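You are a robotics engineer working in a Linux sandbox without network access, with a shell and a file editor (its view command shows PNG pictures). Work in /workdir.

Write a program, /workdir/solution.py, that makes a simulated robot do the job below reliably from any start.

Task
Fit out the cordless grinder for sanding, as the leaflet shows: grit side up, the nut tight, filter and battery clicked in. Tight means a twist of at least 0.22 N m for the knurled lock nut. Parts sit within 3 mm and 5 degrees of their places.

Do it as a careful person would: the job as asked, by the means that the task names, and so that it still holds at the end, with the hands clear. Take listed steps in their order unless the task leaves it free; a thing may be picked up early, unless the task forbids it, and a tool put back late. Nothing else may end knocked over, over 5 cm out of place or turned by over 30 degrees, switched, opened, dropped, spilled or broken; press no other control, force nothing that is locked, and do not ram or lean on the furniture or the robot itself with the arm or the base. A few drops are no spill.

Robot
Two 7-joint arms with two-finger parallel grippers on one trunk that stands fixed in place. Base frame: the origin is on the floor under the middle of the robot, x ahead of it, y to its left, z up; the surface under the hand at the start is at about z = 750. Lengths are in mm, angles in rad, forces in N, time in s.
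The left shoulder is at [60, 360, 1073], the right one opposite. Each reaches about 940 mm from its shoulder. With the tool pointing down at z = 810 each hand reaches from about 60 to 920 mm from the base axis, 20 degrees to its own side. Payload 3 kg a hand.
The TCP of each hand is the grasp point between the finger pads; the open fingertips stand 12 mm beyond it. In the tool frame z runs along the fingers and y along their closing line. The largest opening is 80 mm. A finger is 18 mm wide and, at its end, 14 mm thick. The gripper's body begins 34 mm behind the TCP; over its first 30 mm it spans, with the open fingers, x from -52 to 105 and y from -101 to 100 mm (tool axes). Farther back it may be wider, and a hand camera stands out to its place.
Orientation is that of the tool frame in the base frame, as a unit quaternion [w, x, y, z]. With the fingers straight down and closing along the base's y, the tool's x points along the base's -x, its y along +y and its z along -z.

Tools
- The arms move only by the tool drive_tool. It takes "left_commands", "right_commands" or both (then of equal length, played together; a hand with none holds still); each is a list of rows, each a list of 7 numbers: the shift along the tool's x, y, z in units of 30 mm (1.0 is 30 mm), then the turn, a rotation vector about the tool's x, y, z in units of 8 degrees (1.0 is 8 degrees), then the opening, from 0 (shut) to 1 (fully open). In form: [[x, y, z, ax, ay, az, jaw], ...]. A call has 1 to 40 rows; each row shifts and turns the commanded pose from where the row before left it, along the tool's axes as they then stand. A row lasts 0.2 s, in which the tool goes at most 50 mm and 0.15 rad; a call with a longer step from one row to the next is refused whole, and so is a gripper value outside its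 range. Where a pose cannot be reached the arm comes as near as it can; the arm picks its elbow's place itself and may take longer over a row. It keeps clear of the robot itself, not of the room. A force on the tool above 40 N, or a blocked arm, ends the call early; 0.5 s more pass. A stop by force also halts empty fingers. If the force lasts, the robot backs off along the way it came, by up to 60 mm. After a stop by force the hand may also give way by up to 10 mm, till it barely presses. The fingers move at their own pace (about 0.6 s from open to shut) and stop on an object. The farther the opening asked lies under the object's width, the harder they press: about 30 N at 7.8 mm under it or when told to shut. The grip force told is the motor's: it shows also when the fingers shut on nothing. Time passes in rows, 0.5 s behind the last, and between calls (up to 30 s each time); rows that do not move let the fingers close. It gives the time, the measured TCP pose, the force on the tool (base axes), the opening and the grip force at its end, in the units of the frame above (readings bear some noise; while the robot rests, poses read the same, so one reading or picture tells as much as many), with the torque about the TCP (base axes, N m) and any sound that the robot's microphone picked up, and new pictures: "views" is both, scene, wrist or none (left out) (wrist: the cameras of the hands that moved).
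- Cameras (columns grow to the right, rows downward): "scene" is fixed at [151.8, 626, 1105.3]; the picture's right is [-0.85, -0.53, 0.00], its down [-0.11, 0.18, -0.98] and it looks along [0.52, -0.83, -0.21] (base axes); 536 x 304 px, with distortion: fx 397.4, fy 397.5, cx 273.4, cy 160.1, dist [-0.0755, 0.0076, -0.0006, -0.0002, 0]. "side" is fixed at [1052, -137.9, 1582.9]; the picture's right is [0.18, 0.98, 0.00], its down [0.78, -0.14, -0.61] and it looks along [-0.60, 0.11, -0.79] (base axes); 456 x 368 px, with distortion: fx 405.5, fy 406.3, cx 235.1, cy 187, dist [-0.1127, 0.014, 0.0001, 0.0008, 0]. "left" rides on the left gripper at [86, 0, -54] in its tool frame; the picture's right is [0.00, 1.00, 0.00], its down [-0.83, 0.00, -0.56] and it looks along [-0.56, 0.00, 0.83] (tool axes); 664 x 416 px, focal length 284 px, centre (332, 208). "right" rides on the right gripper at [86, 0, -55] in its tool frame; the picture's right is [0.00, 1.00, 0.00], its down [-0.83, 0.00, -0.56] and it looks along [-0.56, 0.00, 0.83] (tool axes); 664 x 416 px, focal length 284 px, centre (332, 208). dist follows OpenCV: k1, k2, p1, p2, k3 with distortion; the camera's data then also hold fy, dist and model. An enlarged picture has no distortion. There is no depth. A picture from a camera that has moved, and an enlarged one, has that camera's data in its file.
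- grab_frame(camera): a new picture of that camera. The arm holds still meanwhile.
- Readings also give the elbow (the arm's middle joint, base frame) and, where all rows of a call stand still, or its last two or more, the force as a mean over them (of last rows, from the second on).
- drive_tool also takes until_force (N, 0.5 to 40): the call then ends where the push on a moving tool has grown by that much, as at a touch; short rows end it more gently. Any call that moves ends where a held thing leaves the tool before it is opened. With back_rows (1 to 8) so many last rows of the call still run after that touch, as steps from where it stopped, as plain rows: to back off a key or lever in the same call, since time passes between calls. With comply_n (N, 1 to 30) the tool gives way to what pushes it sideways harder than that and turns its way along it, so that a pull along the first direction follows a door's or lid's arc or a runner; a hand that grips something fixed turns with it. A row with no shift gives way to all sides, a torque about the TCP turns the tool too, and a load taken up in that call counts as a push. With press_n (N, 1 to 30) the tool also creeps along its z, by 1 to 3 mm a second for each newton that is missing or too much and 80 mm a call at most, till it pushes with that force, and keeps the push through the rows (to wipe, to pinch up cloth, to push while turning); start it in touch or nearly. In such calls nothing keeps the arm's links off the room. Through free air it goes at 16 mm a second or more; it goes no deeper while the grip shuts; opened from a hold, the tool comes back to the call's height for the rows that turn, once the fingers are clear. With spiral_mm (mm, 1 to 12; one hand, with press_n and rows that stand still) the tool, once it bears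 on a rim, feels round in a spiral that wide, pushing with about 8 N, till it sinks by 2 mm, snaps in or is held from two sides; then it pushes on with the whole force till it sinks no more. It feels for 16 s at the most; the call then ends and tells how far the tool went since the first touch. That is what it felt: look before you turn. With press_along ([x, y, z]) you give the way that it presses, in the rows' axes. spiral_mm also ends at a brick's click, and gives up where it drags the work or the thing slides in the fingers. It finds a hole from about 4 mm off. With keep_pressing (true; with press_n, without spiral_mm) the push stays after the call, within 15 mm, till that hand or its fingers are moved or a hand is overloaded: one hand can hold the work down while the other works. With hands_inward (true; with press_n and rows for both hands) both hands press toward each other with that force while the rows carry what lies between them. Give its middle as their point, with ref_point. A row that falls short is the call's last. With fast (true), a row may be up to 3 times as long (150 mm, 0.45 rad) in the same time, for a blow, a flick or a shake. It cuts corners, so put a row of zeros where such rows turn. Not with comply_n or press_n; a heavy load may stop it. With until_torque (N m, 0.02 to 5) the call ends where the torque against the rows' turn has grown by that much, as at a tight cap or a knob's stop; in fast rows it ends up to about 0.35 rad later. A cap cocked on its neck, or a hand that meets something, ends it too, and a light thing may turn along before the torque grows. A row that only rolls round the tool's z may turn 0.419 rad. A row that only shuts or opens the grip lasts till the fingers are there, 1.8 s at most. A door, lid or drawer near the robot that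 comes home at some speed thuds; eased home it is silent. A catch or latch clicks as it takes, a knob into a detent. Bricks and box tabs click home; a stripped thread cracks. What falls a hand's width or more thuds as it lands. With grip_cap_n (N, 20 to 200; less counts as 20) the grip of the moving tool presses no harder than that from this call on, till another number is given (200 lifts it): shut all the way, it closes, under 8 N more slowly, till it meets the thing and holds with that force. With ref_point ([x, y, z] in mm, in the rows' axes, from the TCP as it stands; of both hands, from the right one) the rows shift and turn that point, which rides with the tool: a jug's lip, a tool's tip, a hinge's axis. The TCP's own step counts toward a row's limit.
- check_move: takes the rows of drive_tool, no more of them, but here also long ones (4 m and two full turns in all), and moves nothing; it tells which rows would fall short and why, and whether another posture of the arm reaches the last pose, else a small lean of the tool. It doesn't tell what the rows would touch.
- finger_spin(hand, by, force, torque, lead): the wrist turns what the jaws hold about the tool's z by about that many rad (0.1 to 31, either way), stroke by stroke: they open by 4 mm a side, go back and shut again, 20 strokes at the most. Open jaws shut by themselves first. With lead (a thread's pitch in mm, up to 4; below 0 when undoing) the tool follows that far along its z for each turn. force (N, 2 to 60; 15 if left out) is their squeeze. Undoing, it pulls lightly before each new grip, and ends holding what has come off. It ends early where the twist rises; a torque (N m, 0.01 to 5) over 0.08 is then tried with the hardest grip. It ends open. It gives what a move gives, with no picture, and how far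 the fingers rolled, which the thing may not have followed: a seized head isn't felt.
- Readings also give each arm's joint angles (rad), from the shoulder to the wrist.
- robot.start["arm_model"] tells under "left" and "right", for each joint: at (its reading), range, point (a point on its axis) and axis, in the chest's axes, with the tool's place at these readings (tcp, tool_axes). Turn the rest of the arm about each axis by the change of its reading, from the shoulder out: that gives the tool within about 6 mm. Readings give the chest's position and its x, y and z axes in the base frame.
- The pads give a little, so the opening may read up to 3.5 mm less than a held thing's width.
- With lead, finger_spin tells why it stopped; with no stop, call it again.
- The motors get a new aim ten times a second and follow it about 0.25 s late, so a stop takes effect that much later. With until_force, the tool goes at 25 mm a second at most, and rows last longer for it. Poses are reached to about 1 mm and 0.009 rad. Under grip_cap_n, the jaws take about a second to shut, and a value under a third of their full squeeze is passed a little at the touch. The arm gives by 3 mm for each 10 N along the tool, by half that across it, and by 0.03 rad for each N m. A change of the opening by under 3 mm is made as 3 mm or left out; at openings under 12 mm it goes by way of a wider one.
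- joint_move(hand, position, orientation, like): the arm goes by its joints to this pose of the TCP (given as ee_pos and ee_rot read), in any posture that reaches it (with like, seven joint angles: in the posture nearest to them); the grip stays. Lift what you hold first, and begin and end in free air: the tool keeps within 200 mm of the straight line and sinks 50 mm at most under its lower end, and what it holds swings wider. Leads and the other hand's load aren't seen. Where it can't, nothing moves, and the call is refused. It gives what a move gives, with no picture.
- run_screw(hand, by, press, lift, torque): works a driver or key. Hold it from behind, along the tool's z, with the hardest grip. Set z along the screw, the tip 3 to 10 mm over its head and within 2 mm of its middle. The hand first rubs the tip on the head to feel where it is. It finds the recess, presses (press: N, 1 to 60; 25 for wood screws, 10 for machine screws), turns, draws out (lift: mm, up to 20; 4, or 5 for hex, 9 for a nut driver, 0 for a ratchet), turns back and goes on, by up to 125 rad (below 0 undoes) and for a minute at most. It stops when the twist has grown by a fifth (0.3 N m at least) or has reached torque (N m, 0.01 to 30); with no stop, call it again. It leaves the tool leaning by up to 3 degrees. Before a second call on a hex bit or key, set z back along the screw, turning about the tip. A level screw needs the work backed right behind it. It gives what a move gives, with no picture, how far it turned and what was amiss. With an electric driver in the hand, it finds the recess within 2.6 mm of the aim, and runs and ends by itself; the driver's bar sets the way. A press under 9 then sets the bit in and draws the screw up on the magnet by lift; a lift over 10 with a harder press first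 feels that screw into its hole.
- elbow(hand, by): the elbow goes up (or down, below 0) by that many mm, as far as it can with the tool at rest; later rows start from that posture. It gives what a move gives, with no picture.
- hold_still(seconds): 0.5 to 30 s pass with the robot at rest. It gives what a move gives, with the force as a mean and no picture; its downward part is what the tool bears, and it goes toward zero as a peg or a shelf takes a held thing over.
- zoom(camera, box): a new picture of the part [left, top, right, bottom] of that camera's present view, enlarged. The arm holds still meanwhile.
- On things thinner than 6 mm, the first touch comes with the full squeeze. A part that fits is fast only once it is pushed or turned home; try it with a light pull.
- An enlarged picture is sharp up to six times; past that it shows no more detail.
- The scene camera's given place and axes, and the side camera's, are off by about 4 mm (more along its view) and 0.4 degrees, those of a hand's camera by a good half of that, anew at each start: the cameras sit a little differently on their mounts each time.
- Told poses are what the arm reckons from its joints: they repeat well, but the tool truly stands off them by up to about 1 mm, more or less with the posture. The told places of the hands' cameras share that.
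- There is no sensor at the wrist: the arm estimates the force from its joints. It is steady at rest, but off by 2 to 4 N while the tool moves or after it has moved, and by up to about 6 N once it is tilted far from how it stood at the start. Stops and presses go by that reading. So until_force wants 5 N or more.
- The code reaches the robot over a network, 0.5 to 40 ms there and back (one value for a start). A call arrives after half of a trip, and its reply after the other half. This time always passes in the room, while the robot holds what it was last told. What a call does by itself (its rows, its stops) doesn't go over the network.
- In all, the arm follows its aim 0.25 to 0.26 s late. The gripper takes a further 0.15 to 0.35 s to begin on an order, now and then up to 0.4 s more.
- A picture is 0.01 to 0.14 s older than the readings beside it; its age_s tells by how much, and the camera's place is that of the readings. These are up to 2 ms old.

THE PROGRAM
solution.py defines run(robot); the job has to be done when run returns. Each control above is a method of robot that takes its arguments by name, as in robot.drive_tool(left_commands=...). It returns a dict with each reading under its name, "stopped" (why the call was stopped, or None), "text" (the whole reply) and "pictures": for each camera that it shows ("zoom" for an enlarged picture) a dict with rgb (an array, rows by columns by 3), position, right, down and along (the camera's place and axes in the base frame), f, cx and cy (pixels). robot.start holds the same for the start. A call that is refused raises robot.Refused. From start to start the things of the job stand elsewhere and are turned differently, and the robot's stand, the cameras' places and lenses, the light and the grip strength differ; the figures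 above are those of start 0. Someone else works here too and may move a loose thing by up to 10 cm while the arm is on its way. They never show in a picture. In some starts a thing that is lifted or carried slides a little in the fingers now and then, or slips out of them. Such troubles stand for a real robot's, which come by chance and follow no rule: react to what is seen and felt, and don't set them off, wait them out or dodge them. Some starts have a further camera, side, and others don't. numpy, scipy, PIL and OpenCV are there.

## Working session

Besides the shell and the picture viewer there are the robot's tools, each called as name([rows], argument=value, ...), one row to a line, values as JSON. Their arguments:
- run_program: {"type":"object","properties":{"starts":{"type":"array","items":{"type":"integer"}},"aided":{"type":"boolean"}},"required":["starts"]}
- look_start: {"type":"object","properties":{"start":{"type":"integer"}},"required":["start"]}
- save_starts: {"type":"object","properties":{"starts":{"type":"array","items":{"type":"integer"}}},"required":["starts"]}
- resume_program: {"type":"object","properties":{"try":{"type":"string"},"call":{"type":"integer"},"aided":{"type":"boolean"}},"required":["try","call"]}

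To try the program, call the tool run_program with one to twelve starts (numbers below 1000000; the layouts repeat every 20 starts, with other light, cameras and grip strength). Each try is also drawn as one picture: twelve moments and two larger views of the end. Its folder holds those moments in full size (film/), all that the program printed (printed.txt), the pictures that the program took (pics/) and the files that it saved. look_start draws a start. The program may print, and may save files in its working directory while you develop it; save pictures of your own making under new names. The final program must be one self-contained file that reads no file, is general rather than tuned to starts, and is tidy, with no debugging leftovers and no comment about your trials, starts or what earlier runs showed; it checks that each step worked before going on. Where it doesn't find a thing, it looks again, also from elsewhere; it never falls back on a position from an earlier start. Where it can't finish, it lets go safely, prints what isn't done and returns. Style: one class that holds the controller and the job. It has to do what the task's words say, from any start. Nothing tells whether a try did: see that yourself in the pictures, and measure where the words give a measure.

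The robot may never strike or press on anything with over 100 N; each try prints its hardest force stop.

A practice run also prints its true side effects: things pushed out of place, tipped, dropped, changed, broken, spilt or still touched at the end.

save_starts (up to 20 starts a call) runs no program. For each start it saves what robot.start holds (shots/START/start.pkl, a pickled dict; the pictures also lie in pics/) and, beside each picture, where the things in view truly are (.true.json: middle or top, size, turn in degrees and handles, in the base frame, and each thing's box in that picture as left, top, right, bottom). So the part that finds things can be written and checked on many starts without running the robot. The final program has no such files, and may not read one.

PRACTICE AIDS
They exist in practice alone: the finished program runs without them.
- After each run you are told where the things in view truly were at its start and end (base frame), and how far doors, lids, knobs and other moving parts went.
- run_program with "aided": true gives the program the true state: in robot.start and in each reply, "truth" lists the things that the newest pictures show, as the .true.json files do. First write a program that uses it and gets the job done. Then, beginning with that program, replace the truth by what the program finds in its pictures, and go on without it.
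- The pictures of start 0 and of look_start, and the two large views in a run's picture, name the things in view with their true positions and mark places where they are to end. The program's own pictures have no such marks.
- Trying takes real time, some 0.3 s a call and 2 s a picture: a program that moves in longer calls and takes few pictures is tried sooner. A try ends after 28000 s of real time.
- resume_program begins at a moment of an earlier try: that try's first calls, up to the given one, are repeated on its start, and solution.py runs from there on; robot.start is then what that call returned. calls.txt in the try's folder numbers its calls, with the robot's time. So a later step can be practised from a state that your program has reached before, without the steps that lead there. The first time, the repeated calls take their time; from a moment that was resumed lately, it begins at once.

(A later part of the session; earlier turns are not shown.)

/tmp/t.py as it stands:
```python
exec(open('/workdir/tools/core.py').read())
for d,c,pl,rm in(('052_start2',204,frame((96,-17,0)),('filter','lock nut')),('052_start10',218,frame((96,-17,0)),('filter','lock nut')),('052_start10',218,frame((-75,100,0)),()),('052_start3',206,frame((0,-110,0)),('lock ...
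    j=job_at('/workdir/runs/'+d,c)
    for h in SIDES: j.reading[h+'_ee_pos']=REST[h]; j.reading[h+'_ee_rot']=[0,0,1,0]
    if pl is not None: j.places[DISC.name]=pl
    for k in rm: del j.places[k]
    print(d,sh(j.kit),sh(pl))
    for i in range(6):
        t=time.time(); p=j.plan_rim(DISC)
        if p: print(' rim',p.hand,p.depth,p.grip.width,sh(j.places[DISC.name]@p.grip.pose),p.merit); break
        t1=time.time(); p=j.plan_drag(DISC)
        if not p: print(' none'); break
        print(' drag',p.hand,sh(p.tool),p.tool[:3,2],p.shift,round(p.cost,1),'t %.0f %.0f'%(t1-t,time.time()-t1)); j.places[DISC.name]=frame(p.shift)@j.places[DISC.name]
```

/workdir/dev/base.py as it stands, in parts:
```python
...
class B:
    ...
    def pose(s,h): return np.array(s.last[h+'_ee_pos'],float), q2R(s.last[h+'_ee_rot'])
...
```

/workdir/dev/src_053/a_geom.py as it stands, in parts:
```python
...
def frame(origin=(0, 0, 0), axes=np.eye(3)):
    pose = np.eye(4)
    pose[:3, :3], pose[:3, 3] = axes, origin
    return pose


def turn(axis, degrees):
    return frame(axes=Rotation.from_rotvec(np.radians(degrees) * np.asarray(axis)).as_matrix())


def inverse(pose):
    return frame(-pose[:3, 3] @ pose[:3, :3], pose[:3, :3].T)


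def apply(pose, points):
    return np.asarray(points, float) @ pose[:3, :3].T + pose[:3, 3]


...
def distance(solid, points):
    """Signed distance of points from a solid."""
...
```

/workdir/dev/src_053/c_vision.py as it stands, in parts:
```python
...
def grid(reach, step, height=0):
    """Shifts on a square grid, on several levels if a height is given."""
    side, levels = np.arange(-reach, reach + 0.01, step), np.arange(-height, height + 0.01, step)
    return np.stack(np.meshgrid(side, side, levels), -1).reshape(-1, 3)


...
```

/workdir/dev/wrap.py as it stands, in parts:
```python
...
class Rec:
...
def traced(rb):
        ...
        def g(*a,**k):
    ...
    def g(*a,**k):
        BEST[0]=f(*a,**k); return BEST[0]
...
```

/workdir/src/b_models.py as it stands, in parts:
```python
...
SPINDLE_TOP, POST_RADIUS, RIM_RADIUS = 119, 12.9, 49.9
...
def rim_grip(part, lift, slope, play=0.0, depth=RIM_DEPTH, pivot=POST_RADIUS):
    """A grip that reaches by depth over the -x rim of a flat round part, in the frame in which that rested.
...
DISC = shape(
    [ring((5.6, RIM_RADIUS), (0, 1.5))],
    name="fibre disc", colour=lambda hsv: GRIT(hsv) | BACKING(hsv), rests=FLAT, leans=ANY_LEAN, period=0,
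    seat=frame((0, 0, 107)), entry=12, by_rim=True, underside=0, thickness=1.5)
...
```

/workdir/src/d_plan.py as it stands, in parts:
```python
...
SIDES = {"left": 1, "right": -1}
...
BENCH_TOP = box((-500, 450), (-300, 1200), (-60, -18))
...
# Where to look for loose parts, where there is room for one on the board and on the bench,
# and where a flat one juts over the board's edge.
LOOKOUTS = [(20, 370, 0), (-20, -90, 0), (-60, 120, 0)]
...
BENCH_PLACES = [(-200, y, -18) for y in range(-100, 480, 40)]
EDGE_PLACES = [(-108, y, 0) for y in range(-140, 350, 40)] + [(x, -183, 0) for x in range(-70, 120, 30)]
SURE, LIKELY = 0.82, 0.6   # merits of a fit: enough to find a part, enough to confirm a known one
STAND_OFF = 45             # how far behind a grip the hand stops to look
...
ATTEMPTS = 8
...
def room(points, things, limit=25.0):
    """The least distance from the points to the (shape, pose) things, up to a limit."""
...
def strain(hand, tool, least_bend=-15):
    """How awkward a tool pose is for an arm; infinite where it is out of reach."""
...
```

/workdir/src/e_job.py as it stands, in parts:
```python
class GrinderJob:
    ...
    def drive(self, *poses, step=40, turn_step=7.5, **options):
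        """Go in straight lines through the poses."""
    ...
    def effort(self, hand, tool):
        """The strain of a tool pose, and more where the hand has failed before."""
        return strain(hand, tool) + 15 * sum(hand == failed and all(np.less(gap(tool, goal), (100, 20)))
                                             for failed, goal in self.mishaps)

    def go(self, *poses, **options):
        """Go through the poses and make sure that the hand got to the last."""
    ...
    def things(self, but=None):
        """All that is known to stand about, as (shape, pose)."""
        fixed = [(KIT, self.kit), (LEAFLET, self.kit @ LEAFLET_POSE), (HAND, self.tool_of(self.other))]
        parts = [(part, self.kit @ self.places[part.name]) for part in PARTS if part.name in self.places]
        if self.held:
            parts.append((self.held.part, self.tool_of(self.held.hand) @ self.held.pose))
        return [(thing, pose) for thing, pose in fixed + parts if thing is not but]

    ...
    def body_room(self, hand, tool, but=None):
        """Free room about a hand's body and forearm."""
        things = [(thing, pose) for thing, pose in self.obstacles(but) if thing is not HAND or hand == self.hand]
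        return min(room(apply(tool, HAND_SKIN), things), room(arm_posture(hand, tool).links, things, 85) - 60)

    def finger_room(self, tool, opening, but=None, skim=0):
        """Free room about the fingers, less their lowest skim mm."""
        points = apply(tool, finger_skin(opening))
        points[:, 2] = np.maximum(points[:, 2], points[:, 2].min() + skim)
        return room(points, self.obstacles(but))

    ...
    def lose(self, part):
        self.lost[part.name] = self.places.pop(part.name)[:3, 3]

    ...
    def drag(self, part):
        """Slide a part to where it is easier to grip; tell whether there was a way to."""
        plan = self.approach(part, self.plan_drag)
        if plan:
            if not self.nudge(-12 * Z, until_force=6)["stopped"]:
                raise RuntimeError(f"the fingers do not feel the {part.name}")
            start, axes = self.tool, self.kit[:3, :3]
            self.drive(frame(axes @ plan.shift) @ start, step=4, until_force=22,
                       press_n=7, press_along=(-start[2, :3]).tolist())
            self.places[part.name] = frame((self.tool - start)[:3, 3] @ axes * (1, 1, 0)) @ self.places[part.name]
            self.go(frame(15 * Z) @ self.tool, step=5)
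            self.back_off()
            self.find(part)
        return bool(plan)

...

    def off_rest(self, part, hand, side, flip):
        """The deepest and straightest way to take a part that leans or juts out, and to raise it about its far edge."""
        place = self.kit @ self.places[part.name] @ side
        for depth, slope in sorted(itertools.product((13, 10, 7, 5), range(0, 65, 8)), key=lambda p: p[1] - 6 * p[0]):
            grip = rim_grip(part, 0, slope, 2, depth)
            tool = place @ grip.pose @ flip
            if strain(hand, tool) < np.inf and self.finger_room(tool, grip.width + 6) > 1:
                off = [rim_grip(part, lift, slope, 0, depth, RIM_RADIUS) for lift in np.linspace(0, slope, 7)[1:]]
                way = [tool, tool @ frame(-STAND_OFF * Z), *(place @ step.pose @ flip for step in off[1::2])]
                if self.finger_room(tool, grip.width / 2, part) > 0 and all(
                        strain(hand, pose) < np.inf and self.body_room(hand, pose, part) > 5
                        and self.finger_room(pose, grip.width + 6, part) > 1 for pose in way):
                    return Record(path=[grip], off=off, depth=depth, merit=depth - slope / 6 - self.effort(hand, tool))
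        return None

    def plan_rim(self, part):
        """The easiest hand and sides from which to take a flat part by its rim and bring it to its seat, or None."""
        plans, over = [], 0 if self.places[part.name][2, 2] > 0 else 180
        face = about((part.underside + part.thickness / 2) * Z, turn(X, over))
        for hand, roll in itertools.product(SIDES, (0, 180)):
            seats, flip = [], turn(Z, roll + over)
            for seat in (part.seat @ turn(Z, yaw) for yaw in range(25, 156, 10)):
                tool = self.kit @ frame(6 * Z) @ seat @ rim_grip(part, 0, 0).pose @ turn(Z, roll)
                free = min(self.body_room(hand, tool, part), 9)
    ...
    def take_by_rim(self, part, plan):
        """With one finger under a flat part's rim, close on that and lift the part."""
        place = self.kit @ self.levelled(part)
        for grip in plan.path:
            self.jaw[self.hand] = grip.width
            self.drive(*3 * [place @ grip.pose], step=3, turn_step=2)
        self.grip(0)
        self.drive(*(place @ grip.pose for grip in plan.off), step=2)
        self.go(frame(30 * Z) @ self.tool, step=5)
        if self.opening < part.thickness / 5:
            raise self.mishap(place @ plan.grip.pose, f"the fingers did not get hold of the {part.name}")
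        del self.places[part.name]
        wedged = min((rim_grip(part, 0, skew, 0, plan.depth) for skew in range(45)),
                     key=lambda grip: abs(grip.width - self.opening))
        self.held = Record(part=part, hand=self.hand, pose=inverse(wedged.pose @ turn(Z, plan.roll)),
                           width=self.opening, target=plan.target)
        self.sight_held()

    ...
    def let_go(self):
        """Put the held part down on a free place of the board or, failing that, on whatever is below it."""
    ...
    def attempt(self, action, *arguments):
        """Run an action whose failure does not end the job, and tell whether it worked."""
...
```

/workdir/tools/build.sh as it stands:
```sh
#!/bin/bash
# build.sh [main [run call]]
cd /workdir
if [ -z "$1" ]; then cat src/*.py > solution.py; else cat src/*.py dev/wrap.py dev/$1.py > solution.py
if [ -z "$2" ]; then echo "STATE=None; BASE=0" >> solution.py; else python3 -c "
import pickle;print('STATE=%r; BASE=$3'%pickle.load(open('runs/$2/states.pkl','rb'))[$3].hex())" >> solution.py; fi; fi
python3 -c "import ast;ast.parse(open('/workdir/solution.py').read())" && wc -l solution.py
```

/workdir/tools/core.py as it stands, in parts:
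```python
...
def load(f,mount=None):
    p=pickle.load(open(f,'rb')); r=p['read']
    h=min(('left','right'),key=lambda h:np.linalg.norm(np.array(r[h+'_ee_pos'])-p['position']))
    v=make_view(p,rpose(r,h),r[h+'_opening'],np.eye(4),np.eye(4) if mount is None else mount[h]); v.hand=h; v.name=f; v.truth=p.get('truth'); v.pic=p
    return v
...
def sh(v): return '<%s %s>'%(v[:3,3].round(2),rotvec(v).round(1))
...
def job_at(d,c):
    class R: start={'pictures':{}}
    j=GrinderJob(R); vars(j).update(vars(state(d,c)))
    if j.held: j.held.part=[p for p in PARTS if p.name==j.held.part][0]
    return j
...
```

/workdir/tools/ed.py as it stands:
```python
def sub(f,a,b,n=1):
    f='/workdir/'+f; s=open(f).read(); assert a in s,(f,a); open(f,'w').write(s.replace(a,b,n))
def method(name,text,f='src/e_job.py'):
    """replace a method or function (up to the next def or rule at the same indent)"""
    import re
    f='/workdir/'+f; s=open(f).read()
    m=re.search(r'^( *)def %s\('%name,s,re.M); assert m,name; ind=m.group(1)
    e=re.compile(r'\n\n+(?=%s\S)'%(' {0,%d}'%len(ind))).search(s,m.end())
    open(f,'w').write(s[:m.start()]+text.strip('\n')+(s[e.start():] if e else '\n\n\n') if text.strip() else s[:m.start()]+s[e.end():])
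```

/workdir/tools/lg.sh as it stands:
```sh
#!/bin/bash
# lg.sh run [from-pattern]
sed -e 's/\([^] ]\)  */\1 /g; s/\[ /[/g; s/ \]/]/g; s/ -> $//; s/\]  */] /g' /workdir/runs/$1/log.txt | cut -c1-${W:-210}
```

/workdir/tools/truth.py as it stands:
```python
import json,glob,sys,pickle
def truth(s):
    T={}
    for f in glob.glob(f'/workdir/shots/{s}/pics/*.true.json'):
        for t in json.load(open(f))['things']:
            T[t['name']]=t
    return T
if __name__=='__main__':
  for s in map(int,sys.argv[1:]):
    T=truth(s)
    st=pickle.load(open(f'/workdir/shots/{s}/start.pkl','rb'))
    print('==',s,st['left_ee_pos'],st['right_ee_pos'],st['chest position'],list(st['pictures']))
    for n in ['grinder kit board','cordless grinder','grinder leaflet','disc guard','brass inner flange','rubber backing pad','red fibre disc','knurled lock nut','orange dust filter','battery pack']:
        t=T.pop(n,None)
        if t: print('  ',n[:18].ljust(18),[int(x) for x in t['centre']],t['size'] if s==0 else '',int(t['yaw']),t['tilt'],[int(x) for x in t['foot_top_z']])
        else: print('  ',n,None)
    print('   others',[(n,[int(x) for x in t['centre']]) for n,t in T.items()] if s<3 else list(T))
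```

View /tmp/m.png

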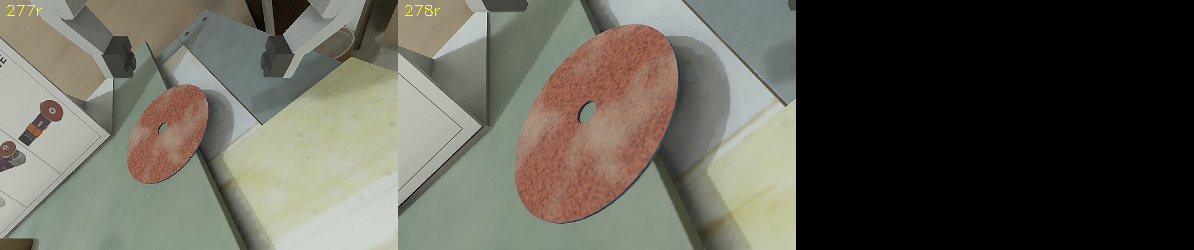

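```bash
cd /workdir && cat > /tmp/e6.py <<'EOF'
exec(open('/workdir/tools/ed.py').read())
method('off_rest','''
    def off_rest(self, part, hand, side, flip):
        """The deepest and straightest way to take a part that leans or juts out, and to raise it about its far edge.

        Fingers that shut at a steep skew would squeeze it out: they first tip it up, which takes a stop behind it.
        """
        place = self.kit @ self.places[part.name] @ side
        backed = room(apply(place, [(RIM_RADIUS + 5, 0, part.underside + 3)]), self.things(but=part)) < 0
        slopes = range(0, 73 if backed else 49, 8)
        for depth, slope in sorted(itertools.product((13, 10, 7), slopes), key=lambda p: p[1] - 6 * p[0]):
            grip = rim_grip(part, 0, slope, 2, depth)
            tool = place @ grip.pose @ flip
            if strain(hand, tool) < np.inf and self.finger_room(tool, grip.width + 6) > 1:
                tipped = max(0, slope - 32) * backed
                path = [rim_grip(part, lift, slope, 2, depth, RIM_RADIUS) for lift in range(0, tipped + 1, 4)]
                off = [rim_grip(part, lift, slope, 0, depth, RIM_RADIUS) for lift in np.linspace(tipped, slope, 7)[1:]]
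                way = [tool, tool @ frame(-STAND_OFF * Z), *(place @ step.pose @ flip for step in off[1::2])]
                if self.finger_room(place @ path[-1].pose @ flip, 0, part) > 2 and all(
                        strain(hand, pose) < np.inf and self.body_room(hand, pose, part) > 5
                        and self.finger_room(pose, grip.width + 6, part) > 1 for pose in way):
                    return Record(path=path, off=off, depth=depth, merit=depth - slope / 6 - self.effort(hand, tool))
        return None
''')
sub('src/d_plan.py','''EDGE_PLACES = [(-108, y, 0) for y in range(-140, 350, 40)] + [(x, -183, 0) for x in range(-70, 120, 30)]''','''EDGE_PLACES = [(-96, 187, 0)]''')
sub('src/d_plan.py','''# and where a flat one juts over the board's edge.''','''# and where a flat one juts over the board's edge with the cradle behind it.''')
EOF
python3 /tmp/e6.py; python3 /tmp/t.py
```

```text
052_start2 <[604.16 -30.1  768.21] [0.2 0.1 0.1]> <[ 96. -17.   0.] [0. 0. 0.]>
 none
052_start10 <[ 655.42 -130.17  767.54] [ 0.  -0.  -0.1]> <[ 96. -17.   0.] [0. 0. 0.]>
 none
052_start10 <[ 655.42 -130.17  767.54] [ 0.  -0.  -0.1]> <[-75. 100.   0.] [0. 0. 0.]>
 drag left <[-75.35  99.96  15.37] [178.5  -0.   23.5]> [ 0.26 -0.   -0.97] [-25.   43.3   0. ] -0.1 t 1 4
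 drag right <[-100.3   143.43   15.37] [168.8 -45.2  22.2]> [ 0.22 -0.13 -0.97] [ 4.   43.74  0.  ] -0.3 t 2 9
 rim left 10 28.487140530259968 <[-133.96  183.72    8.31] [108.2 118.1  27.3]> 4.75869115253321
052_start3 <[655.3   17.74 768.25] [ 0.   0.  -0.1]> <[   0. -110.    0.] [0. 0. 0.]>
 drag right <[  -0.27 -110.5    15.79] [-81.  140.4  14.3]> [ 0.17  0.3  -0.94] [-103.92  -60.      0.  ] 1.3 t 1 10
 drag left <[-104.45 -170.04   15.79] [  0. 160.   0.]> [ 0.34  0.   -0.94] [  7.92 357.04   0.  ] 1.3 t 2 37
 rim left 10 28.487140530259968 <[-133.96  183.72    8.31] [108.2 118.1  27.3]> -5.233198208241166
052_start2 <[604.16 -30.1  768.21] [0.2 0.1 0.1]> <[100. 110.   0.] [0. 0. 0.]>
 drag left <[ 72.07 138.24  15.37] [  -0. -165.   -0.]> [-0.26  0.   -0.97] [-17.14   0.     0.  ] 4.2 t 1 2
 drag left <[123.21 109.96  15.37] [  -0. -165.   -0.]> [-0.26  0.   -0.97] [-22.86   0.     0.  ] 6.8 t 1 2
 none
```

```bash
cd /workdir && cat > /tmp/e7.py <<'EOF'
exec(open('/workdir/tools/ed.py').read())
method('drags','''
def drags(skin, goals, floor, things):
    """The shifts by which a part can be slid on a floor, so that it has less far to go to a goal; the best first."""
    start = np.r_[(skin.min(0) + skin.max(0))[:2] / 2, goals[0, 2]]
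    radius = np.linalg.norm((skin - start)[:, :2], axis=1).max() + 2
    hurdles = [(solid, inverse(pose)) for thing, pose in things for solid in thing.solids
               if solid is not floor and solid is not BENCH_TOP
               and apply(pose, solid.centre)[2] - np.abs(pose[2, :3]) @ solid.half < skin[:, 2].max() + 2]

    def squeeze(points):
        free = functools.reduce(np.minimum, (distance(solid, apply(back, points)) for solid, back in hurdles))
        overhang = (np.abs(points - floor.centre) - floor.half + 20)[..., :2].max(-1)
        return np.maximum(np.maximum(radius - free, overhang), 0)

    cells = goals[0] + grid(500, 10)
    toll = (10 + 10 * squeeze(cells)).reshape(101, 101)
    left = 10 * np.linalg.norm(cells[:, None] - goals, axis=2).min(1).reshape(toll.shape)
    for _ in range(150):
        left = np.minimum(left, cv2.erode(left, cv2.getStructuringElement(cv2.MORPH_CROSS, (3, 3))) + toll)
    ways = np.linalg.norm(cells - start, axis=1)
    gains = (left.ravel() + ways)[ways < 15].min() - left.ravel() - ways / 2
    return [cells[i] - start for i in np.argsort(-gains)
            if gains[i] > 8 and squeeze(np.linspace(start, cells[i], 40)).max() <= squeeze(start) + 1]
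''','src/d_plan.py')
EOF
python3 /tmp/e7.py; python3 /tmp/t.py; cat > dev/m_drop.py <<'EOF'
def main(rb):
    j=traced(rb); part=j.held.part
    global ATTEMPTS; ATTEMPTS=4
    j.let_go(); j.lose(part)
    j.attempt(j.install,part,j.lay_on)
EOF
sed -n '/^17[3] /,/^17[7] /p' runs/052_start2/calls.txt; tools/build.sh m_drop 052_start2 175
```

```text
052_start2 <[604.16 -30.1  768.21] [0.2 0.1 0.1]> <[ 96. -17.   0.] [0. 0. 0.]>
 drag right <[ 96.   -57.04  13.5 ] [-173.9   46.6    0. ]> [-0.  0. -1.] [-52.   -85.96   0.  ] 5.1 t 1 3
 drag right <[  43.73 -103.46   15.79] [-81.  140.4  14.3]> [ 0.17  0.3  -0.94] [-140.   10.    0.] 1.3 t 1 8
 drag left <[-96.53 -93.    15.79] [  0. 160.   0.]> [ 0.34  0.   -0.94] [  0. 280.   0.] 1.4 t 2 17
 rim left 10 28.487140530259968 <[-133.96  183.72    8.31] [108.2 118.1  27.3]> 2.0994638076677568
052_start10 <[ 655.42 -130.17  767.54] [ 0.  -0.  -0.1]> <[ 96. -17.   0.] [0. 0. 0.]>
 drag right <[ 96.   -57.04  13.5 ] [-173.9   46.6    0. ]> [-0.  0. -1.] [-52.   -85.96   0.  ] 8.3 t 1 2
 drag right <[  43.73 -103.46   15.79] [-81.  140.4  14.3]> [ 0.17  0.3  -0.94] [-140.   10.    0.] 1.4 t 1 6
 drag left <[-96.53 -93.    15.79] [  0. 160.   0.]> [ 0.34  0.   -0.94] [  0. 280.   0.] 1.3 t 1 15
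 rim left 10 28.487140530259968 <[-133.96  183.72    8.31] [108.2 118.1  27.3]> 4.758691152533215
052_start10 <[ 655.42 -130.17  767.54] [ 0.  -0.  -0.1]> <[-75. 100.   0.] [0. 0. 0.]>
 drag left <[-75.35  99.96  15.37] [178.5  -0.   23.5]> [ 0.26 -0.   -0.97] [-21.    67.04   0.  ] -0.1 t 1 5
 rim left 10 28.487140530259968 <[-132.81  157.18    8.31] [ 98.4 128.2  29.6]> 5.844032732229868
052_start3 <[655.3   17.74 768.25] [ 0.   0.  -0.1]> <[   0. -110.    0.] [0. 0. 0.]>
 drag right <[  -0.27 -110.5    15.79] [-81.  140.4  14.3]> [ 0.17  0.3  -0.94] [-96.    37.04   0.  ] 1.3 t 1 8
 drag left <[-96.53 -73.    15.79] [  0. 160.   0.]> [ 0.34  0.   -0.94] [  0. 260.   0.] 1.3 t 2 14
 rim left 10 28.487140530259968 <[-133.96  183.72    8.31] [108.2 118.1  27.3]> -5.233198208241166
052_start2 <[604.16 -30.1  768.21] [0.2 0.1 0.1]> <[100. 110.   0.] [0. 0. 0.]>
 drag left <[ 72.07 138.24  15.37] [  -0. -165.   -0.]> [-0.26  0.   -0.97] [-23.76   2.07   0.  ] 4.2 t 1 2
 drag left <[ 76.59 152.02  15.37] [  -0. -165.   -0.]> [-0.26  0.   -0.97] [-17.82   1.55   0.  ] 4.0 t 1 2
 none
173 305.7 s drive_tool
174 307.5 s drive_tool
175 307.5 s zoom
176 308.0 s check_move
177 309.7 s drive_tool
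2012 solution.py
```

resume_program(try="052_start2", call=175)

```text
start 2: the program ran to its end; ended at 539 s after 139 calls; force stops 2, the hardest at 87 N; side effects: none; picture: runs/057_start2/film.png
truly, at the start (base frame, mm): disc guard middle [710.0, 297.0, 785.0], turned -90.0 degrees; brass inner flange middle [521.0, -192.0, 772.0], turned 108.0 degrees; rubber backing pad middle [715.0, 150.0, 803.0], turned -90.0 degrees; red fibre disc middle [715.0, 15.0, 805.0], turned -90.0 degrees; knurled lock nut middle [630.0, -136.0, 774.0], turned 57.0 degrees; orange dust filter middle [710.0, -135.0, 793.0], turned -90.0 degrees; battery pack middle [647.0, 402.0, 784.0], turned 90.0 degrees; used sanding disc middle [535.0, 555.0, 851.0], turned -90.0 degrees; grinder pad middle [535.0, 555.0, 844.0], turned to 0.0 degrees (shut 0.0, open 360.0); flat file middle [605.0, 475.0, 752.0], turned 3.0 degrees; glue spreader middle [575.0, 705.0, 1021.0], turned -65.0 degrees; cordless grinder middle [604.0, 79.0, 833.0], turned -90.0 degrees; angle grinder middle [656.0, 555.0, 786.0], turned -180.0 degrees
truly, at the end (base frame, mm): disc guard middle [615.0, -12.0, 858.0], turned -90.0 degrees; brass inner flange middle [614.0, -32.0, 856.0], turned 110.0 degrees; rubber backing pad middle [615.0, -33.0, 868.0], turned 1.0 degrees; red fibre disc middle [614.0, -34.0, 876.0], turned -60.0 degrees; knurled lock nut middle [637.0, -140.0, 774.0], turned 56.0 degrees; orange dust filter middle [717.0, -140.0, 793.0], turned -91.0 degrees; battery pack middle [657.0, 407.0, 782.0], turned 65.0 degrees; cordless grinder middle [615.0, 76.0, 832.0], turned -91.0 degrees; grinder kit board middle [731.0, 59.0, 785.0], turned -91.0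 degrees; laminate chip middle [390.0, -215.0, 751.0], turned -30.0 degrees; laminate chip middle [720.0, -250.0, 751.0], turned 50.0 degrees; grinder leaflet middle [875.0, 58.0, 901.0], turned -91.0 degrees
truly, parts that move: grinder pad turns from 0 (shut) to 360 (open) degrees: 0 at the start, 0 to 0 on the way, 0 at the end
Fitting the fibre disc: the fingers did not get hold of the fibre disc.
```

```bash
cd /workdir && W=400 tools/lg.sh 057_start2 | sed "s/'press_along.*\]} //" | cut -c1-190 | grep " \* \|sight fibre\|take_by\|examine\|sight_held\|sight_kit" | head -76
```

```text
[177] * left [115.6 64.9 117.7] F [-1.1 -0.8 -2.8] o 0.6 
[179] sight_held -> in hand <[0.7 0.7 49.7] [69. -69.3 69.1]> at <[-91.8 220.2 74.7] [57.8 15.9 -140.1]> m0.96
[181] * left {'until_force': 15} [-60.4 236.6 79.3] F [-1.9 1.6 1.9] o 0.6 
[181] sight_held -> in hand <[0.4 0.7 49.8] [68.9 -69.2 69.2]> at <[-90.6 219.5 43.5] [58.3 15.4 -139.8]> m0.98
[182] sight_kit view -> moved [1. -1.04 0.2] kit <[606.3 -30.1 767.1] [0.2 -0.1 0.2]> s0.84 n322
[184] * left {'until_force': 7} [-60.7 237.8 70.3] F [-0.9 1.9 3.9] o 0.6 
[185] * left [-60.6 237.8 69.2] F [-2.3 1.2 0.6] o 14.4 
[189] * left [-113.9 221.3 238.2] F [-1.8 0.3 -0.7] o 79.7 
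[189] sight_kit -> moved [-0.15 1.16 -0.09] kit <[605.2 -29.3 766.8] [0.2 0. 0.]> s0.83 n745
[190] examine fibre disc <[-85. 225.1 -0.] [0.1 -0.1 -0.]> -> {part=fibre disc place=<[-84.7 225.1 -0.] [0.1 0.2 -0.]> merit=0.97} (6s)
[195] * right [-88.8 234.6 64.2] F [3.3 -2.5 -0.6] o 80.0 
[195] sight_kit -> moved [-0.26 -0.82 0.55] kit <[605. -30.3 768.6] [-0.1 -0. 0.]> s0.96 n198
[196] sight fibre disc -> True <[-84.8 225.2 0.2] [-0.5 0.2 0.]> m0.97 n164
[198] * right [-89.7 235.4 63.3] F [3. -1.6 -1.6] o 0.0 
[199] * right {'until_force': 9} [-84.9 225.3 19.3] F [2.5 -0.1 0.7] o 0.0 
[200] * right {'until_force': 6} [-85.1 225.4 16.2] F [2.7 -0.2 1.2] o 0.0 stopped in row 11 (right hand): TOUCH
[201] * right {'until_force': 22, 'press_n': 7, [-95.7 198.7 16.] F [4.9 1.9 8.8] o 0.0 
[204] * right [-95.7 198.8 30.2] F [2. -1.8 -0.3] o 14.1 
[208] * right [-117.8 199.1 238.5] F [3. -2.2 -0.7] o 80.0 
[208] sight_kit -> moved [-0.34 0.74 -0.5] kit <[604.3 -29.9 768.3] [-0.1 -0. -0.1]> s0.91 n718
[209] sight fibre disc -> False <[-95.4 198.5 0.2] [-0.5 0.2 0.]> m0.47 n188
[210] examine fibre disc <[-88.7 218.1 0.1] [0. -0. 0.]> -> {part=fibre disc place=<[-88.5 218.3 -0.] [-0.2 0.2 0.]> merit=0.96} (4s)
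[213] sight_kit -> moved [0.63 -0.56 0.43] kit <[605.1 -30.4 768.5] [-0.1 -0. -0.]> s0.95 n195
[214] sight fibre disc -> True <[-88.8 218.1 0.4] [0.1 -0. -0.]> m0.98 n166
[216] * right [-95.5 228.5 62.6] F [4. -1.6 1.7] o 0.0 
[217] * right {'until_force': 9} [-89.3 218.5 20.] F [0.6 -0.7 3.1] o 0.0 
[218] * right {'until_force': 6} [-89.1 218.6 16.2] F [0.8 -1.9 3.8] o 0.0 stopped in row 11 (right hand): TOUCH
[219] * right {'until_force': 22, 'press_n': 7, [-96.6 189.4 15.9] F [3.6 3.7 5.8] o 0.0 
[222] * right [-97.2 188.8 31.] F [3.7 -0.9 0.6] o 14.1 
[226] * right [-118.5 189.4 238.5] F [3.2 -0.9 -0.8] o 79.7 
[226] sight_kit -> moved [-0.51 0.61 -0.47] kit <[604.7 -30. 768.2] [-0.1 -0.1 -0.1]> s0.91 n702
[227] sight fibre disc -> False <[-96.2 188.8 0.4] [0.1 -0. -0.]> m0.47 n181
[228] examine fibre disc <[-90.5 214.5 -0.] [0.1 0.1 -0.]> -> {part=fibre disc place=<[-90.4 214.6 0.2] [-0.1 0.4 -0.]> merit=0.97} (4s)
[233] sight_kit -> moved [0.7 -0.51 0.73] kit <[605.1 -30.5 768.2] [0. 0.1 -0.1]> s0.88 n359
[234] sight fibre disc -> True <[-90.1 214.8 0.] [-0.1 0. 0.]> m0.98 n195
[236] * right [-130.8 233.1 50.5] F [4.7 -1.5 0.1] o 47.7 
[237] * right {'until_force': 9} [-118.6 228.3 9.] F [2.5 -0.3 1.7] o 47.7 
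[237] take_by_rim fibre disc {right <[-27.7 12.9 8.7] [138.5 88.2 14.]> d10 w42 r0 <[0. 0. 107.] [0. 0. 75.]>} !! the fingers did not get hold of the fibre disc
[238] * right [-119.1 228.3 8.8] F [1. -0.1 0.3] o 42.2 
[239] * right [-120.8 228.4 13.7] F [-1.7 1. -1.9] o 34.6 
[240] * right [-121.7 230.1 21.5] F [2.2 0.9 -0.1] o 28.8 
[241] * right [-123.4 231.1 25.9] F [1.7 0. -0.4] o 24.6 
[242] * right [-123.5 229.7 33.2] F [2.9 -0.4 0.8] o 20.8 
[243] * right [-122.5 230.4 39.] F [3.1 -0.6 0.8] o 17.6 
[245] * right [-119. 228.4 51.2] F [4.9 -1.3 0.3] o 14.7 
[247] * right [-113.1 226.2 63.] F [2.8 -2.4 -0.8] o 11.8 
[248] * right [-110.9 224.7 67.9] F [2.8 -2.3 0.9] o 10.2 
[249] * right [-110.8 224.6 67.9] F [2.7 -2.5 1.1] o 0.0 
[256] sight_kit -> moved [1.88 1.28 -0.8] kit <[606.8 -29. 766.9] [0.2 -0. -0.3]> s0.84 n745
[257] sight fibre disc -> True <[-91.6 212. 0.2] [-0. 0.4 -0.]> m0.98 n187
[260] sight_kit -> moved [-0.02 -1.76 0.51] kit <[607.5 -30.4 768.7] [-0.1 -0. -0.1]> s0.80 n365
[261] sight fibre disc -> True <[-90.6 214. -0.] [-0.1 -0.2 0.]> m0.97 n192
[263] * left [-130. 223.6 50.5] F [1.1 -0.2 -0.4] o 57.9 
[264] * left {'until_force': 9} [-114.5 220.9 7.2] F [-0.6 1.8 2.9] o 57.9 
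[264] take_by_rim fibre disc {left <[-24.4 6.5 7.3] [130.9 100.4 15.9]> d13 w51 r0 <[0. 0. 107.] [0. 0. 45.]>} -> (55s)
[265] * left [-115.4 220.6 7.2] F [0.7 0.1 -0.7] o 51.8 
[266] * left [-119.2 221.9 12.] F [0.2 0.2 -1.6] o 41.9 
[267] * left [-121.7 221.4 18.2] F [0.6 0.7 -0.2] o 34.9 
[268] * left [-123.1 223.4 25.5] F [0.6 0.5 -1.] o 30.1 
[269] * left [-123. 222.1 30.5] F [0.8 0.3 -1.9] o 25.9 
[270] * left [-123. 222.9 36.7] F [1.5 0.7 -1.3] o 22.1 
[271] * left [-121.4 222.3 42.6] F [0.7 0.6 -1.4] o 18.9 
[273] * left [-117.2 220.9 54.2] F [-0.3 -0.8 -0.2] o 15.0 
[275] * left [-110.7 219.3 65.8] F [-0.5 0.5 -0.1] o 12.2 
[276] * left [-111.5 218.8 86.] F [-0.4 1.6 5.3] o 1.0 stopped in row 1 (left hand): the force on the tool passed its limit at 87 N (the readings are from after the stop)
[277] * left [-108.5 217.4 86.3] F [0.5 0.2 4.6] o 0.6 stopped in row 8 (left hand): the force on the tool passed its limit at 44 N (the readings are from after the stop)
[278] sight_held -> in hand <[-0.1 -1.1 49.] [-69.3 -69.3 -69.2]> at <[-94.3 214.4 69.4] [9.4 70. -13.1]> m0.97
[285] * right [1.2 2. 299.2] F [2.9 0.7 -1.3] o 80.0 
[285] sight_kit -> moved [7.11 -3.76 -0.78] kit <[614.9 -33.7 767.9] [-0. -0.1 -0.8]> s0.91 n558
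[292] sight_held -> in hand <[-0.8 -0.9 42.4] [-69.7 -69.2 -69.5]> at <[-3.7 -4.7 135.5] [-4.3 9.1 44.8]> m0.73
[302] sight_held -> in hand <[-0.7 -0.8 42.2] [-69.7 -69.2 -69.5]> at <[0.7 0.2 121.4] [-3.8 9.4 44.8]> m0.91
[306] * left {'until_force': 7} [-29.8 -29.6 123.6] F [2.5 -0.5 1.] o 0.6 
[306] sight_held -> in hand <[-0.6 -0.9 42.3] [-69.7 -69.2 -69.6]> at <[-0. -0.7 115.3] [-4. 9.3 44.9]> m0.92
[309] * left {'until_force': 7} [-29.5 -28.7 123.6] F [2.5 -0.7 0.7] o 0.6 
[309] sight_held -> in hand <[-0.8 -0.8 42.2] [-69.7 -69.1 -69.6]> at <[0.4 0. 115.3] [-4. 9.5 44.9]> m0.90
[312] * left [-29.8 -28.5 124.6] F [2.3 -1.9 2.2] o 3.5 
```

```bash
cd /workdir && cat > /tmp/t5.py <<'EOF'
import pickle,numpy as np
def show(d,cs):
    st,log=pickle.load(open('/workdir/runs/%s/rec.pkl'%d,'rb')); base=min(pickle.load(open('/workdir/runs/%s/states.pkl'%d,'rb')))
    for c in cs:
        n,k,r=log[c-base-1]; h='left' if 'left_commands' in k else 'right'
        if n!='drive_tool': continue
        R=np.array(k[h+'_commands'])
        print(d,c,len(R),R.sum(0)[:6].round(2),R[-1,6].round(3),r['clock'],r[h+'_ee_pos'],r[h+'_force'],r[h+'_torque'],r[h+'_opening'],r[h+'_grasp_force'],np.round(r[h+'_joint angles'],2),r['stopped'],r.get('heard'))
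show('057_start2',range(274,279)); show('052_start14',range(181,185)); show('047_start56',range(151,155)); show('050_start118',range(175,179)); show('056_start2',range(307,310))
EOF
python3 /tmp/t5.py
```

```text
057_start2 274 5 [ 0.01  0.16 -0.15  0.02 -0.03 -0.03] 0.172 504.1 [493.2, 190.5, 828.0] [0.7, -1.0, -0.8] [0.13, 0.19, 0.01] 15.0 0.0 [-0.33  0.34  0.5   2.51 -1.44  0.11 -0.3 ] None None
057_start2 275 5 [-0.01  0.19 -0.13  0.    0.04 -0.03] 0.153 505.6 [497.0, 189.1, 833.9] [-0.5, 0.5, -0.1] [-0.01, 0.06, -0.05] 12.2 0.0 [-0.35  0.32  0.52  2.52 -1.36  0.12 -0.35] None None
057_start2 276 3 [0. 0. 0. 0. 0. 0.] 0.0 507.2 [496.2, 188.7, 854.1] [-0.4, 1.6, 5.3] [0.09, 0.37, -0.09] 1.0 40.8 [-0.35  0.25  0.53  2.55 -1.38  0.09 -0.33] stopped in row 1 (left hand): the force on the tool passed its limit at 87 N (the readings are from after the stop); the commanded pose is now the measured one None
057_start2 277 33 [ 0.02  1.38  0.16  0.31 -0.03 -0.01] 0.0 509.2 [499.2, 187.3, 854.4] [0.5, 0.2, 4.6] [-0.21, 0.23, -0.16] 0.6 41.0 [-0.37  0.26  0.56  2.55 -1.26  0.1  -0.44] stopped in row 8 (left hand): the force on the tool passed its limit at 44 N (the readings are from after the stop); the commanded pose is now the measured one None
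057_start2 278 6 [-0.    0.34 -0.94  0.    0.    0.  ] 0.0 510.9 [498.7, 188.4, 884.1] [0.1, -0.3, -0.7] [0.07, 0.14, -0.02] 0.6 41.2 [-0.53  0.14  0.76  2.63 -0.88  0.1  -0.76] None None
052_start14 181 3 [ 0.01 -0.01 -0.01  0.01 -0.    0.03] 0.246 279.2 [502.9, -137.8, 800.4] [-0.9, 0.8, 1.9] [-0.04, 0.08, 0.19] 19.4 0.0 [ 1.67  1.   -0.93  1.93 -1.09 -0.08 -0.16] None None
052_start14 182 3 [0. 0. 0. 0. 0. 0.] 0.0 280.9 [501.4, -139.1, 805.1] [-4.4, 2.5, 9.4] [-0.57, -0.31, 0.04] 11.0 28.9 [ 1.7   1.02 -0.97  1.94 -1.09 -0.11 -0.13] None None
052_start14 183 39 [-0.02  2.05 -0.96  0.13  0.01  0.05] 0.0 289.2 [505.3, -181.1, 852.2] [-2.2, 0.8, 0.1] [-0.03, 0.14, 0.23] 1.1 28.7 [ 1.51  0.78 -0.7   1.87 -0.99  0.17 -0.45] None None
052_start14 184 6 [ 0.49  0.52 -0.7   0.    0.    0.  ] 0.0 290.9 [505.8, -181.0, 882.5] [-1.2, 1.2, 0.8] [-0.02, -0.1, 0.04] 1.1 29.6 [ 1.5   0.7  -0.68  1.89 -0.98  0.21 -0.52] None None
047_start56 151 3 [ 0.   -0.03 -0.03 -0.    0.02 -0.01] 0.427 247.2 [532.7, -64.9, 788.2] [-0.7, -1.7, -0.2] [0.14, -0.13, 0.04] 34.4 0.1 [ 0.99  0.67 -0.29  2.02 -0.77  0.19 -0.06] None None
047_start56 152 3 [0. 0. 0. 0. 0. 0.] 0.0 253.1 [532.7, -67.4, 794.8] [-2.6, -3.5, 11.0] [0.02, -0.79, -0.06] 17.7 41.2 [ 1.02  0.66 -0.32  2.02 -0.79  0.18 -0.03] None None
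047_start56 153 40 [ 0.08  1.94 -1.34  0.16  0.05  0.02] 0.0 261.6 [564.4, -66.6, 853.0] [-10.2, -1.9, 9.1] [0.03, 0.15, -0.5] 5.9 41.0 [ 0.83  0.56 -0.14  1.98 -0.64  0.34 -0.31] None None
047_start56 154 10 [ 0.    0.65 -0.01  0.    0.    0.  ] 0.0 264.2 [580.2, -68.2, 862.3] [-13.5, -2.2, 10.4] [-0.18, 0.42, -0.75] 6.7 40.8 [ 0.78  0.56 -0.1   1.94 -0.6   0.37 -0.38] None None
050_start118 175 3 [-0.03 -0.02 -0.   -0.04 -0.05 -0.01] 0.092 290.9 [772.8, 66.4, 824.7] [-0.4, 0.3, 0.4] [-0.19, 0.08, 0.24] 8.0 0.0 [-0.17  1.26  0.76  1.05 -0.04  1.06 -0.11] None None
050_start118 176 3 [0. 0. 0. 0. 0. 0.] 0.0 292.2 [772.9, 65.2, 826.5] [-0.2, -0.8, 2.8] [-0.41, 0.2, 0.11] 2.8 29.9 [-0.17  1.27  0.77  1.04 -0.03  1.07 -0.11] None None
050_start118 177 16 [ 0.   -0.74 -0.08 -0.05  0.05 -0.01] 0.0 295.9 [769.9, 51.9, 841.6] [0.6, 4.3, 3.1] [-0.5, 0.31, 0.31] 0.7 30.0 [-0.15  1.24  0.77  1.05 -0.03  1.08 -0.08] None None
050_start118 178 6 [ 0.02 -0.64 -0.77  0.    0.    0.  ] 0.0 297.6 [768.8, 51.4, 869.9] [1.2, 1.9, -2.0] [-0.53, 0.28, 0.17] 0.7 29.6 [-0.18  1.2   0.81  1.08 -0.05  1.1  -0.04] None None
056_start2 307 3 [ 0.02  0.03  0.03  0.02 -0.01  0.01] 0.356 548.8 [723.4, -235.6, 775.9] [-0.1, -3.2, -2.9] [0.55, 0.01, 0.06] 28.2 0.1 [-0.28  0.86  0.45  1.74  0.22  0.56 -0.09] None None
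056_start2 308 3 [0. 0. 0. 0. 0. 0.] 0.0 549.7 [723.1, -234.1, 777.8] [-0.9, -2.5, 2.7] [0.47, 0.03, 0.08] 15.4 0.1 [-0.28  0.86  0.45  1.74  0.22  0.56 -0.09] stopped in row 1 (right hand): the force on the tool passed its limit at 54 N (the readings are from after the stop); the commanded pose is now the measured one None
056_start2 309 40 [-0.01  1.64 -1.72  0.02 -0.01  0.01] 0.0 558.3 [725.0, -212.4, 845.3] [-0.4, -2.4, -1.7] [0.46, -0.27, 0.04] 0.0 31.5 [-0.27  0.73  0.47  1.76  0.24  0.64 -0.02] None None
```

```bash
cd /workdir && cat > /tmp/e8.py <<'EOF'
exec(open('/workdir/tools/ed.py').read())
J='src/e_job.py'
method('off_rest','''
    def off_rest(self, part, hand, side, flip):
        """The deepest and straightest way to take a part that leans or juts out, and to raise it about its far edge.

        Fingers that shut askew squeeze the disc out, and jam a steep part against the board.
        With a stop behind it, a part can be tipped up till it lies along them.
        """
        place = self.kit @ self.places[part.name] @ side
        backed = room(apply(place, [(RIM_RADIUS + 5, 0, part.underside + 3)]), self.things(but=part)) < 0
        steepest = 72 if backed else 16 if place[2, 0] < -0.4 else 48 if part is DISC else 64
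        ways = itertools.product((13, 10, 7), range(0, steepest + 1, 8))
        for depth, slope in sorted(ways, key=lambda way: way[1] - 6 * way[0]):
            grip = rim_grip(part, 0, slope, 2, depth)
            tool = place @ grip.pose @ flip
            if strain(hand, tool) < np.inf and self.finger_room(tool, grip.width + 6) > 1:
                lifts = range(0, max(1, slope - 7) if backed else 1, 4)
                path = [rim_grip(part, lift, slope, 2 + lift / 8, depth, RIM_RADIUS) for lift in lifts]
                off = [rim_grip(part, a, slope, 0, depth, RIM_RADIUS) for a in np.linspace(lifts[-1], slope, 7)[1:]]
                way = [tool, tool @ frame(-STAND_OFF * Z), *(place @ g.pose @ flip for g in path[4::4] + off[1::2])]
                if self.finger_room(place @ path[-1].pose @ flip, 0, part) > -2 and all(
                        strain(hand, pose) < np.inf and self.body_room(hand, pose, part) > 5
                        and self.finger_room(pose, grip.width + 6, part) > 1 for pose in way):
                    return Record(path=path, off=off[-1:] if backed else off, depth=depth,
                                  merit=depth - slope / 6 - self.effort(hand, tool))
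        return None
''')
sub(J,'''        self.drive(*(place @ grip.pose for grip in plan.off), step=2)
        self.go(frame(30 * Z) @ self.tool, step=5)
''','''        self.drive(*(place @ grip.pose for grip in plan.off), step=2, until_force=22)
        self.go(frame(30 * Z) @ self.tool, step=5, until_force=22)
''')
sub(J,'until_force=22,\n                       press_n=7','until_force=24,\n                       press_n=9')
EOF
python3 /tmp/e8.py; awk 'length>120' src/*.py; sed -n '/^25[6] /,/^25[9] /p' runs/057_start2/calls.txt; tools/build.sh m_one 057_start2 258
```

```text
256 479.4 s drive_tool
257 479.4 s grab_frame
258 479.5 s zoom
259 481.5 s check_move
2017 solution.py
```

resume_program(try="057_start2", call=258)

```text
start 2: the program ran to its end; ended at 499 s after 19 calls; force stops 0; side effects: none; picture: runs/058_start2/film.png
truly, at the start (base frame, mm): disc guard middle [710.0, 297.0, 785.0], turned -90.0 degrees; brass inner flange middle [521.0, -192.0, 772.0], turned 108.0 degrees; rubber backing pad middle [715.0, 150.0, 803.0], turned -90.0 degrees; red fibre disc middle [715.0, 15.0, 805.0], turned -90.0 degrees; knurled lock nut middle [630.0, -136.0, 774.0], turned 57.0 degrees; orange dust filter middle [710.0, -135.0, 793.0], turned -90.0 degrees; battery pack middle [647.0, 402.0, 784.0], turned 90.0 degrees; used sanding disc middle [535.0, 555.0, 851.0], turned -90.0 degrees; grinder pad middle [535.0, 555.0, 844.0], turned to 0.0 degrees (shut 0.0, open 360.0); flat file middle [605.0, 475.0, 752.0], turned 3.0 degrees; glue spreader middle [575.0, 705.0, 1021.0], turned -65.0 degrees; cordless grinder middle [604.0, 79.0, 833.0], turned -90.0 degrees; angle grinder middle [656.0, 555.0, 786.0], turned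 -180.0 degrees
truly, at the end (base frame, mm): disc guard middle [606.0, -11.0, 857.0], turned -90.0 degrees; brass inner flange middle [607.0, -30.0, 856.0], turned 111.0 degrees; rubber backing pad middle [607.0, -29.0, 868.0], turned 3.0 degrees; red fibre disc middle [507.0, 162.0, 769.0], turned -135.0 degrees; knurled lock nut middle [631.0, -136.0, 774.0], turned 56.0 degrees; orange dust filter middle [711.0, -136.0, 793.0], turned -90.0 degrees; battery pack middle [648.0, 403.0, 784.0], turned 90.0 degrees; cordless grinder middle [606.0, 80.0, 832.0], turned -90.0 degrees; grinder kit board middle [722.0, 64.0, 785.0], turned -90.0 degrees; grinder leaflet middle [867.0, 64.0, 901.0], turned -90.0 degrees; flat file middle [605.0, 475.0, 752.0], turned 3.0 degrees; used sanding disc middle [535.0, 555.0, 851.0], turned -90.0 degrees; grinder pad middle [535.0, 555.0, 844.0], turned to 0.0 degrees (shut 0.0, open 360.0)
truly, parts that move: grinder pad turns from 0 (shut) to 360 (open) degrees: 0 at the start, 0 to 0 on the way, 0 at the end
Fitting the fibre disc: there is no room to grip the fibre disc.
Fitting the fibre disc: there is no room to grip the fibre disc.
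Fitting the fibre disc: there is no room to grip the fibre disc.
Fitting the fibre disc: there is no room to grip the fibre disc.
Fitting the fibre disc: there is no room to grip the fibre disc.
Trouble: the fibre disc could not be fitted.
```

```bash
cd /workdir && W=150 tools/lg.sh 058_start2 | grep "sight fibre" | head -4; cat > /tmp/t6.py <<'EOF'
exec(open('/workdir/tools/core.py').read())
j=job_at('/workdir/runs/058_start2',277); part=DISC
print(sh(j.places[part.name]))
for yaw in (-15,-5,5,15):
  for hand in SIDES:
    side=turn(Z,yaw); flip=turn(Z,0 if hand=='left' else 180)
    place = j.kit @ j.places[part.name] @ side
    print(yaw,hand,room(apply(place, [(RIM_RADIUS + 5, 0, part.underside + 3)]), j.things(but=part)),[bool(j.off_rest(part,hand,side,turn(Z,r))) for r in(0,180)])
EOF
python3 /tmp/t6.py
```

```text
[261] sight fibre disc -> False <[-91.6 212. 0.2] [-0. 0.4 -0.]> m0.37 n187
[266] sight fibre disc -> True <[-99.8 191.5 -0.] [-0. 0.3 0.]> m0.97 n187
[270] sight fibre disc -> True <[-100.1 191.2 0.] [-0.1 0.2 0.]> m0.98 n187
[273] sight fibre disc -> True <[-100.1 191.2 0.] [-0.1 0.2 0.]> m0.97 n187
<[-100.05  191.27    0.04] [-0.1  0.2  0. ]>
-15 left 2.8324561916001585 [False, False]
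-15 right 2.8324561916001585 [False, False]
-5 left 1.3440083401072833 [False, False]
-5 right 1.3440083401072833 [False, False]
5 left 1.3441079976731807 [False, False]
5 right 1.3441079976731807 [False, False]
15 left 2.7845774950486657 [False, False]
15 right 2.7845774950486657 [False, False]
```

```bash
cd /workdir && cat > /tmp/e9.py <<'EOF'
exec(open('/workdir/tools/ed.py').read())
J='src/e_job.py'
method('off_rest','''
    def off_rest(self, part, hand, side, flip):
        """The deepest and straightest way to take a part that leans or juts out, and to raise it about its far edge.

        Fingers that shut askew squeeze the disc out, and jam a steep part against the board.
        Where there is a stop behind the part, they first push it there and tip it up till it lies along them.
        """
        place, others = self.kit @ self.places[part.name] @ side, self.things(but=part)
        stops = [frame(way * X) for way in range(12)
                 if room(apply(place, [(RIM_RADIUS + way + 1, 0, part.underside + 3)]), others, 0) < 0]
        steepest = 72 if stops else 16 if place[2, 0] < -0.4 else 48 if part is DISC else 64
        choices = itertools.product((13, 10, 7), range(0, steepest + 1, 8))
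        for depth, slope in sorted(choices, key=lambda choice: choice[1] - 6 * choice[0]):
            grip = rim_grip(part, 0, slope, 2, depth)
            tool = place @ grip.pose @ flip
            if strain(hand, tool) == np.inf or self.finger_room(tool, grip.width + 6) <= 1:
                continue
            path, off = [grip], [rim_grip(part, a, slope, 0, depth, RIM_RADIUS) for a in np.linspace(0, slope, 7)[1:]]
            for lift in range(0, slope - 7, 4) if stops else ():
                step = rim_grip(part, lift, slope, 2 + lift / 8, depth, RIM_RADIUS)
                off = [Record(pose=stops[0] @ step.pose, width=step.width)]
                path += off
            way = [(tool @ frame(-STAND_OFF * Z), grip.width + 6)]
            way += [(place @ step.pose @ flip, step.width) for step in [grip] + path[1::4] + off[::-2]]
            if self.finger_room(place @ path[-1].pose @ flip, 0, part) > -2 and all(
                    strain(hand, pose) < np.inf and self.body_room(hand, pose, part) > 5
                    and self.finger_room(pose, width, part) > 1 for pose, width in way):
                return Record(path=path, off=off, depth=depth, merit=depth - slope / 6 - self.effort(hand, tool))
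        return None
''')
EOF
python3 /tmp/e9.py; awk 'length>120' src/*.py; python3 /tmp/t6.py; tools/build.sh m_one 057_start2 258
```

```text
<[-100.05  191.27    0.04] [-0.1  0.2  0. ]>
-15 left 2.8324561916001585 [True, False]
-15 right 2.8324561916001585 [True, True]
-5 left 1.3440083401072833 [True, False]
-5 right 1.3440083401072833 [True, True]
5 left 1.3441079976731807 [True, False]
5 right 1.3441079976731807 [False, True]
15 left 2.7845774950486657 [False, False]
15 right 2.7845774950486657 [False, False]
2021 solution.py
```

resume_program(try="057_start2", call=258)

```text
start 2: the program ran to its end; ended at 555 s after 62 calls; force stops 0; side effects: none; picture: runs/059_start2/film.png
truly, at the start (base frame, mm): disc guard middle [710.0, 297.0, 785.0], turned -90.0 degrees; brass inner flange middle [521.0, -192.0, 772.0], turned 108.0 degrees; rubber backing pad middle [715.0, 150.0, 803.0], turned -90.0 degrees; red fibre disc middle [715.0, 15.0, 805.0], turned -90.0 degrees; knurled lock nut middle [630.0, -136.0, 774.0], turned 57.0 degrees; orange dust filter middle [710.0, -135.0, 793.0], turned -90.0 degrees; battery pack middle [647.0, 402.0, 784.0], turned 90.0 degrees; used sanding disc middle [535.0, 555.0, 851.0], turned -90.0 degrees; grinder pad middle [535.0, 555.0, 844.0], turned to 0.0 degrees (shut 0.0, open 360.0); flat file middle [605.0, 475.0, 752.0], turned 3.0 degrees; glue spreader middle [575.0, 705.0, 1021.0], turned -65.0 degrees; cordless grinder middle [604.0, 79.0, 833.0], turned -90.0 degrees; angle grinder middle [656.0, 555.0, 786.0], turned -180.0 degrees
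truly, at the end (base frame, mm): disc guard middle [606.0, -11.0, 857.0], turned -90.0 degrees; rubber backing pad middle [607.0, -29.0, 868.0], turned 2.0 degrees; red fibre disc middle [606.0, -30.0, 876.0], turned -93.0 degrees; knurled lock nut middle [631.0, -136.0, 774.0], turned 56.0 degrees; orange dust filter middle [711.0, -136.0, 793.0], turned -90.0 degrees; battery pack middle [648.0, 403.0, 784.0], turned 90.0 degrees; cordless grinder middle [606.0, 80.0, 832.0], turned -90.0 degrees; laminate chip middle [390.0, -215.0, 751.0], turned -30.0 degrees; grinder kit board middle [722.0, 64.0, 785.0], turned -90.0 degrees; laminate chip middle [720.0, -250.0, 751.0], turned 50.0 degrees; grinder leaflet middle [867.0, 64.0, 901.0], turned -90.0 degrees
truly, parts that move: grinder pad turns from 0 (shut) to 360 (open) degrees: 0 at the start, 0 to 0 on the way, 0 at the end
```

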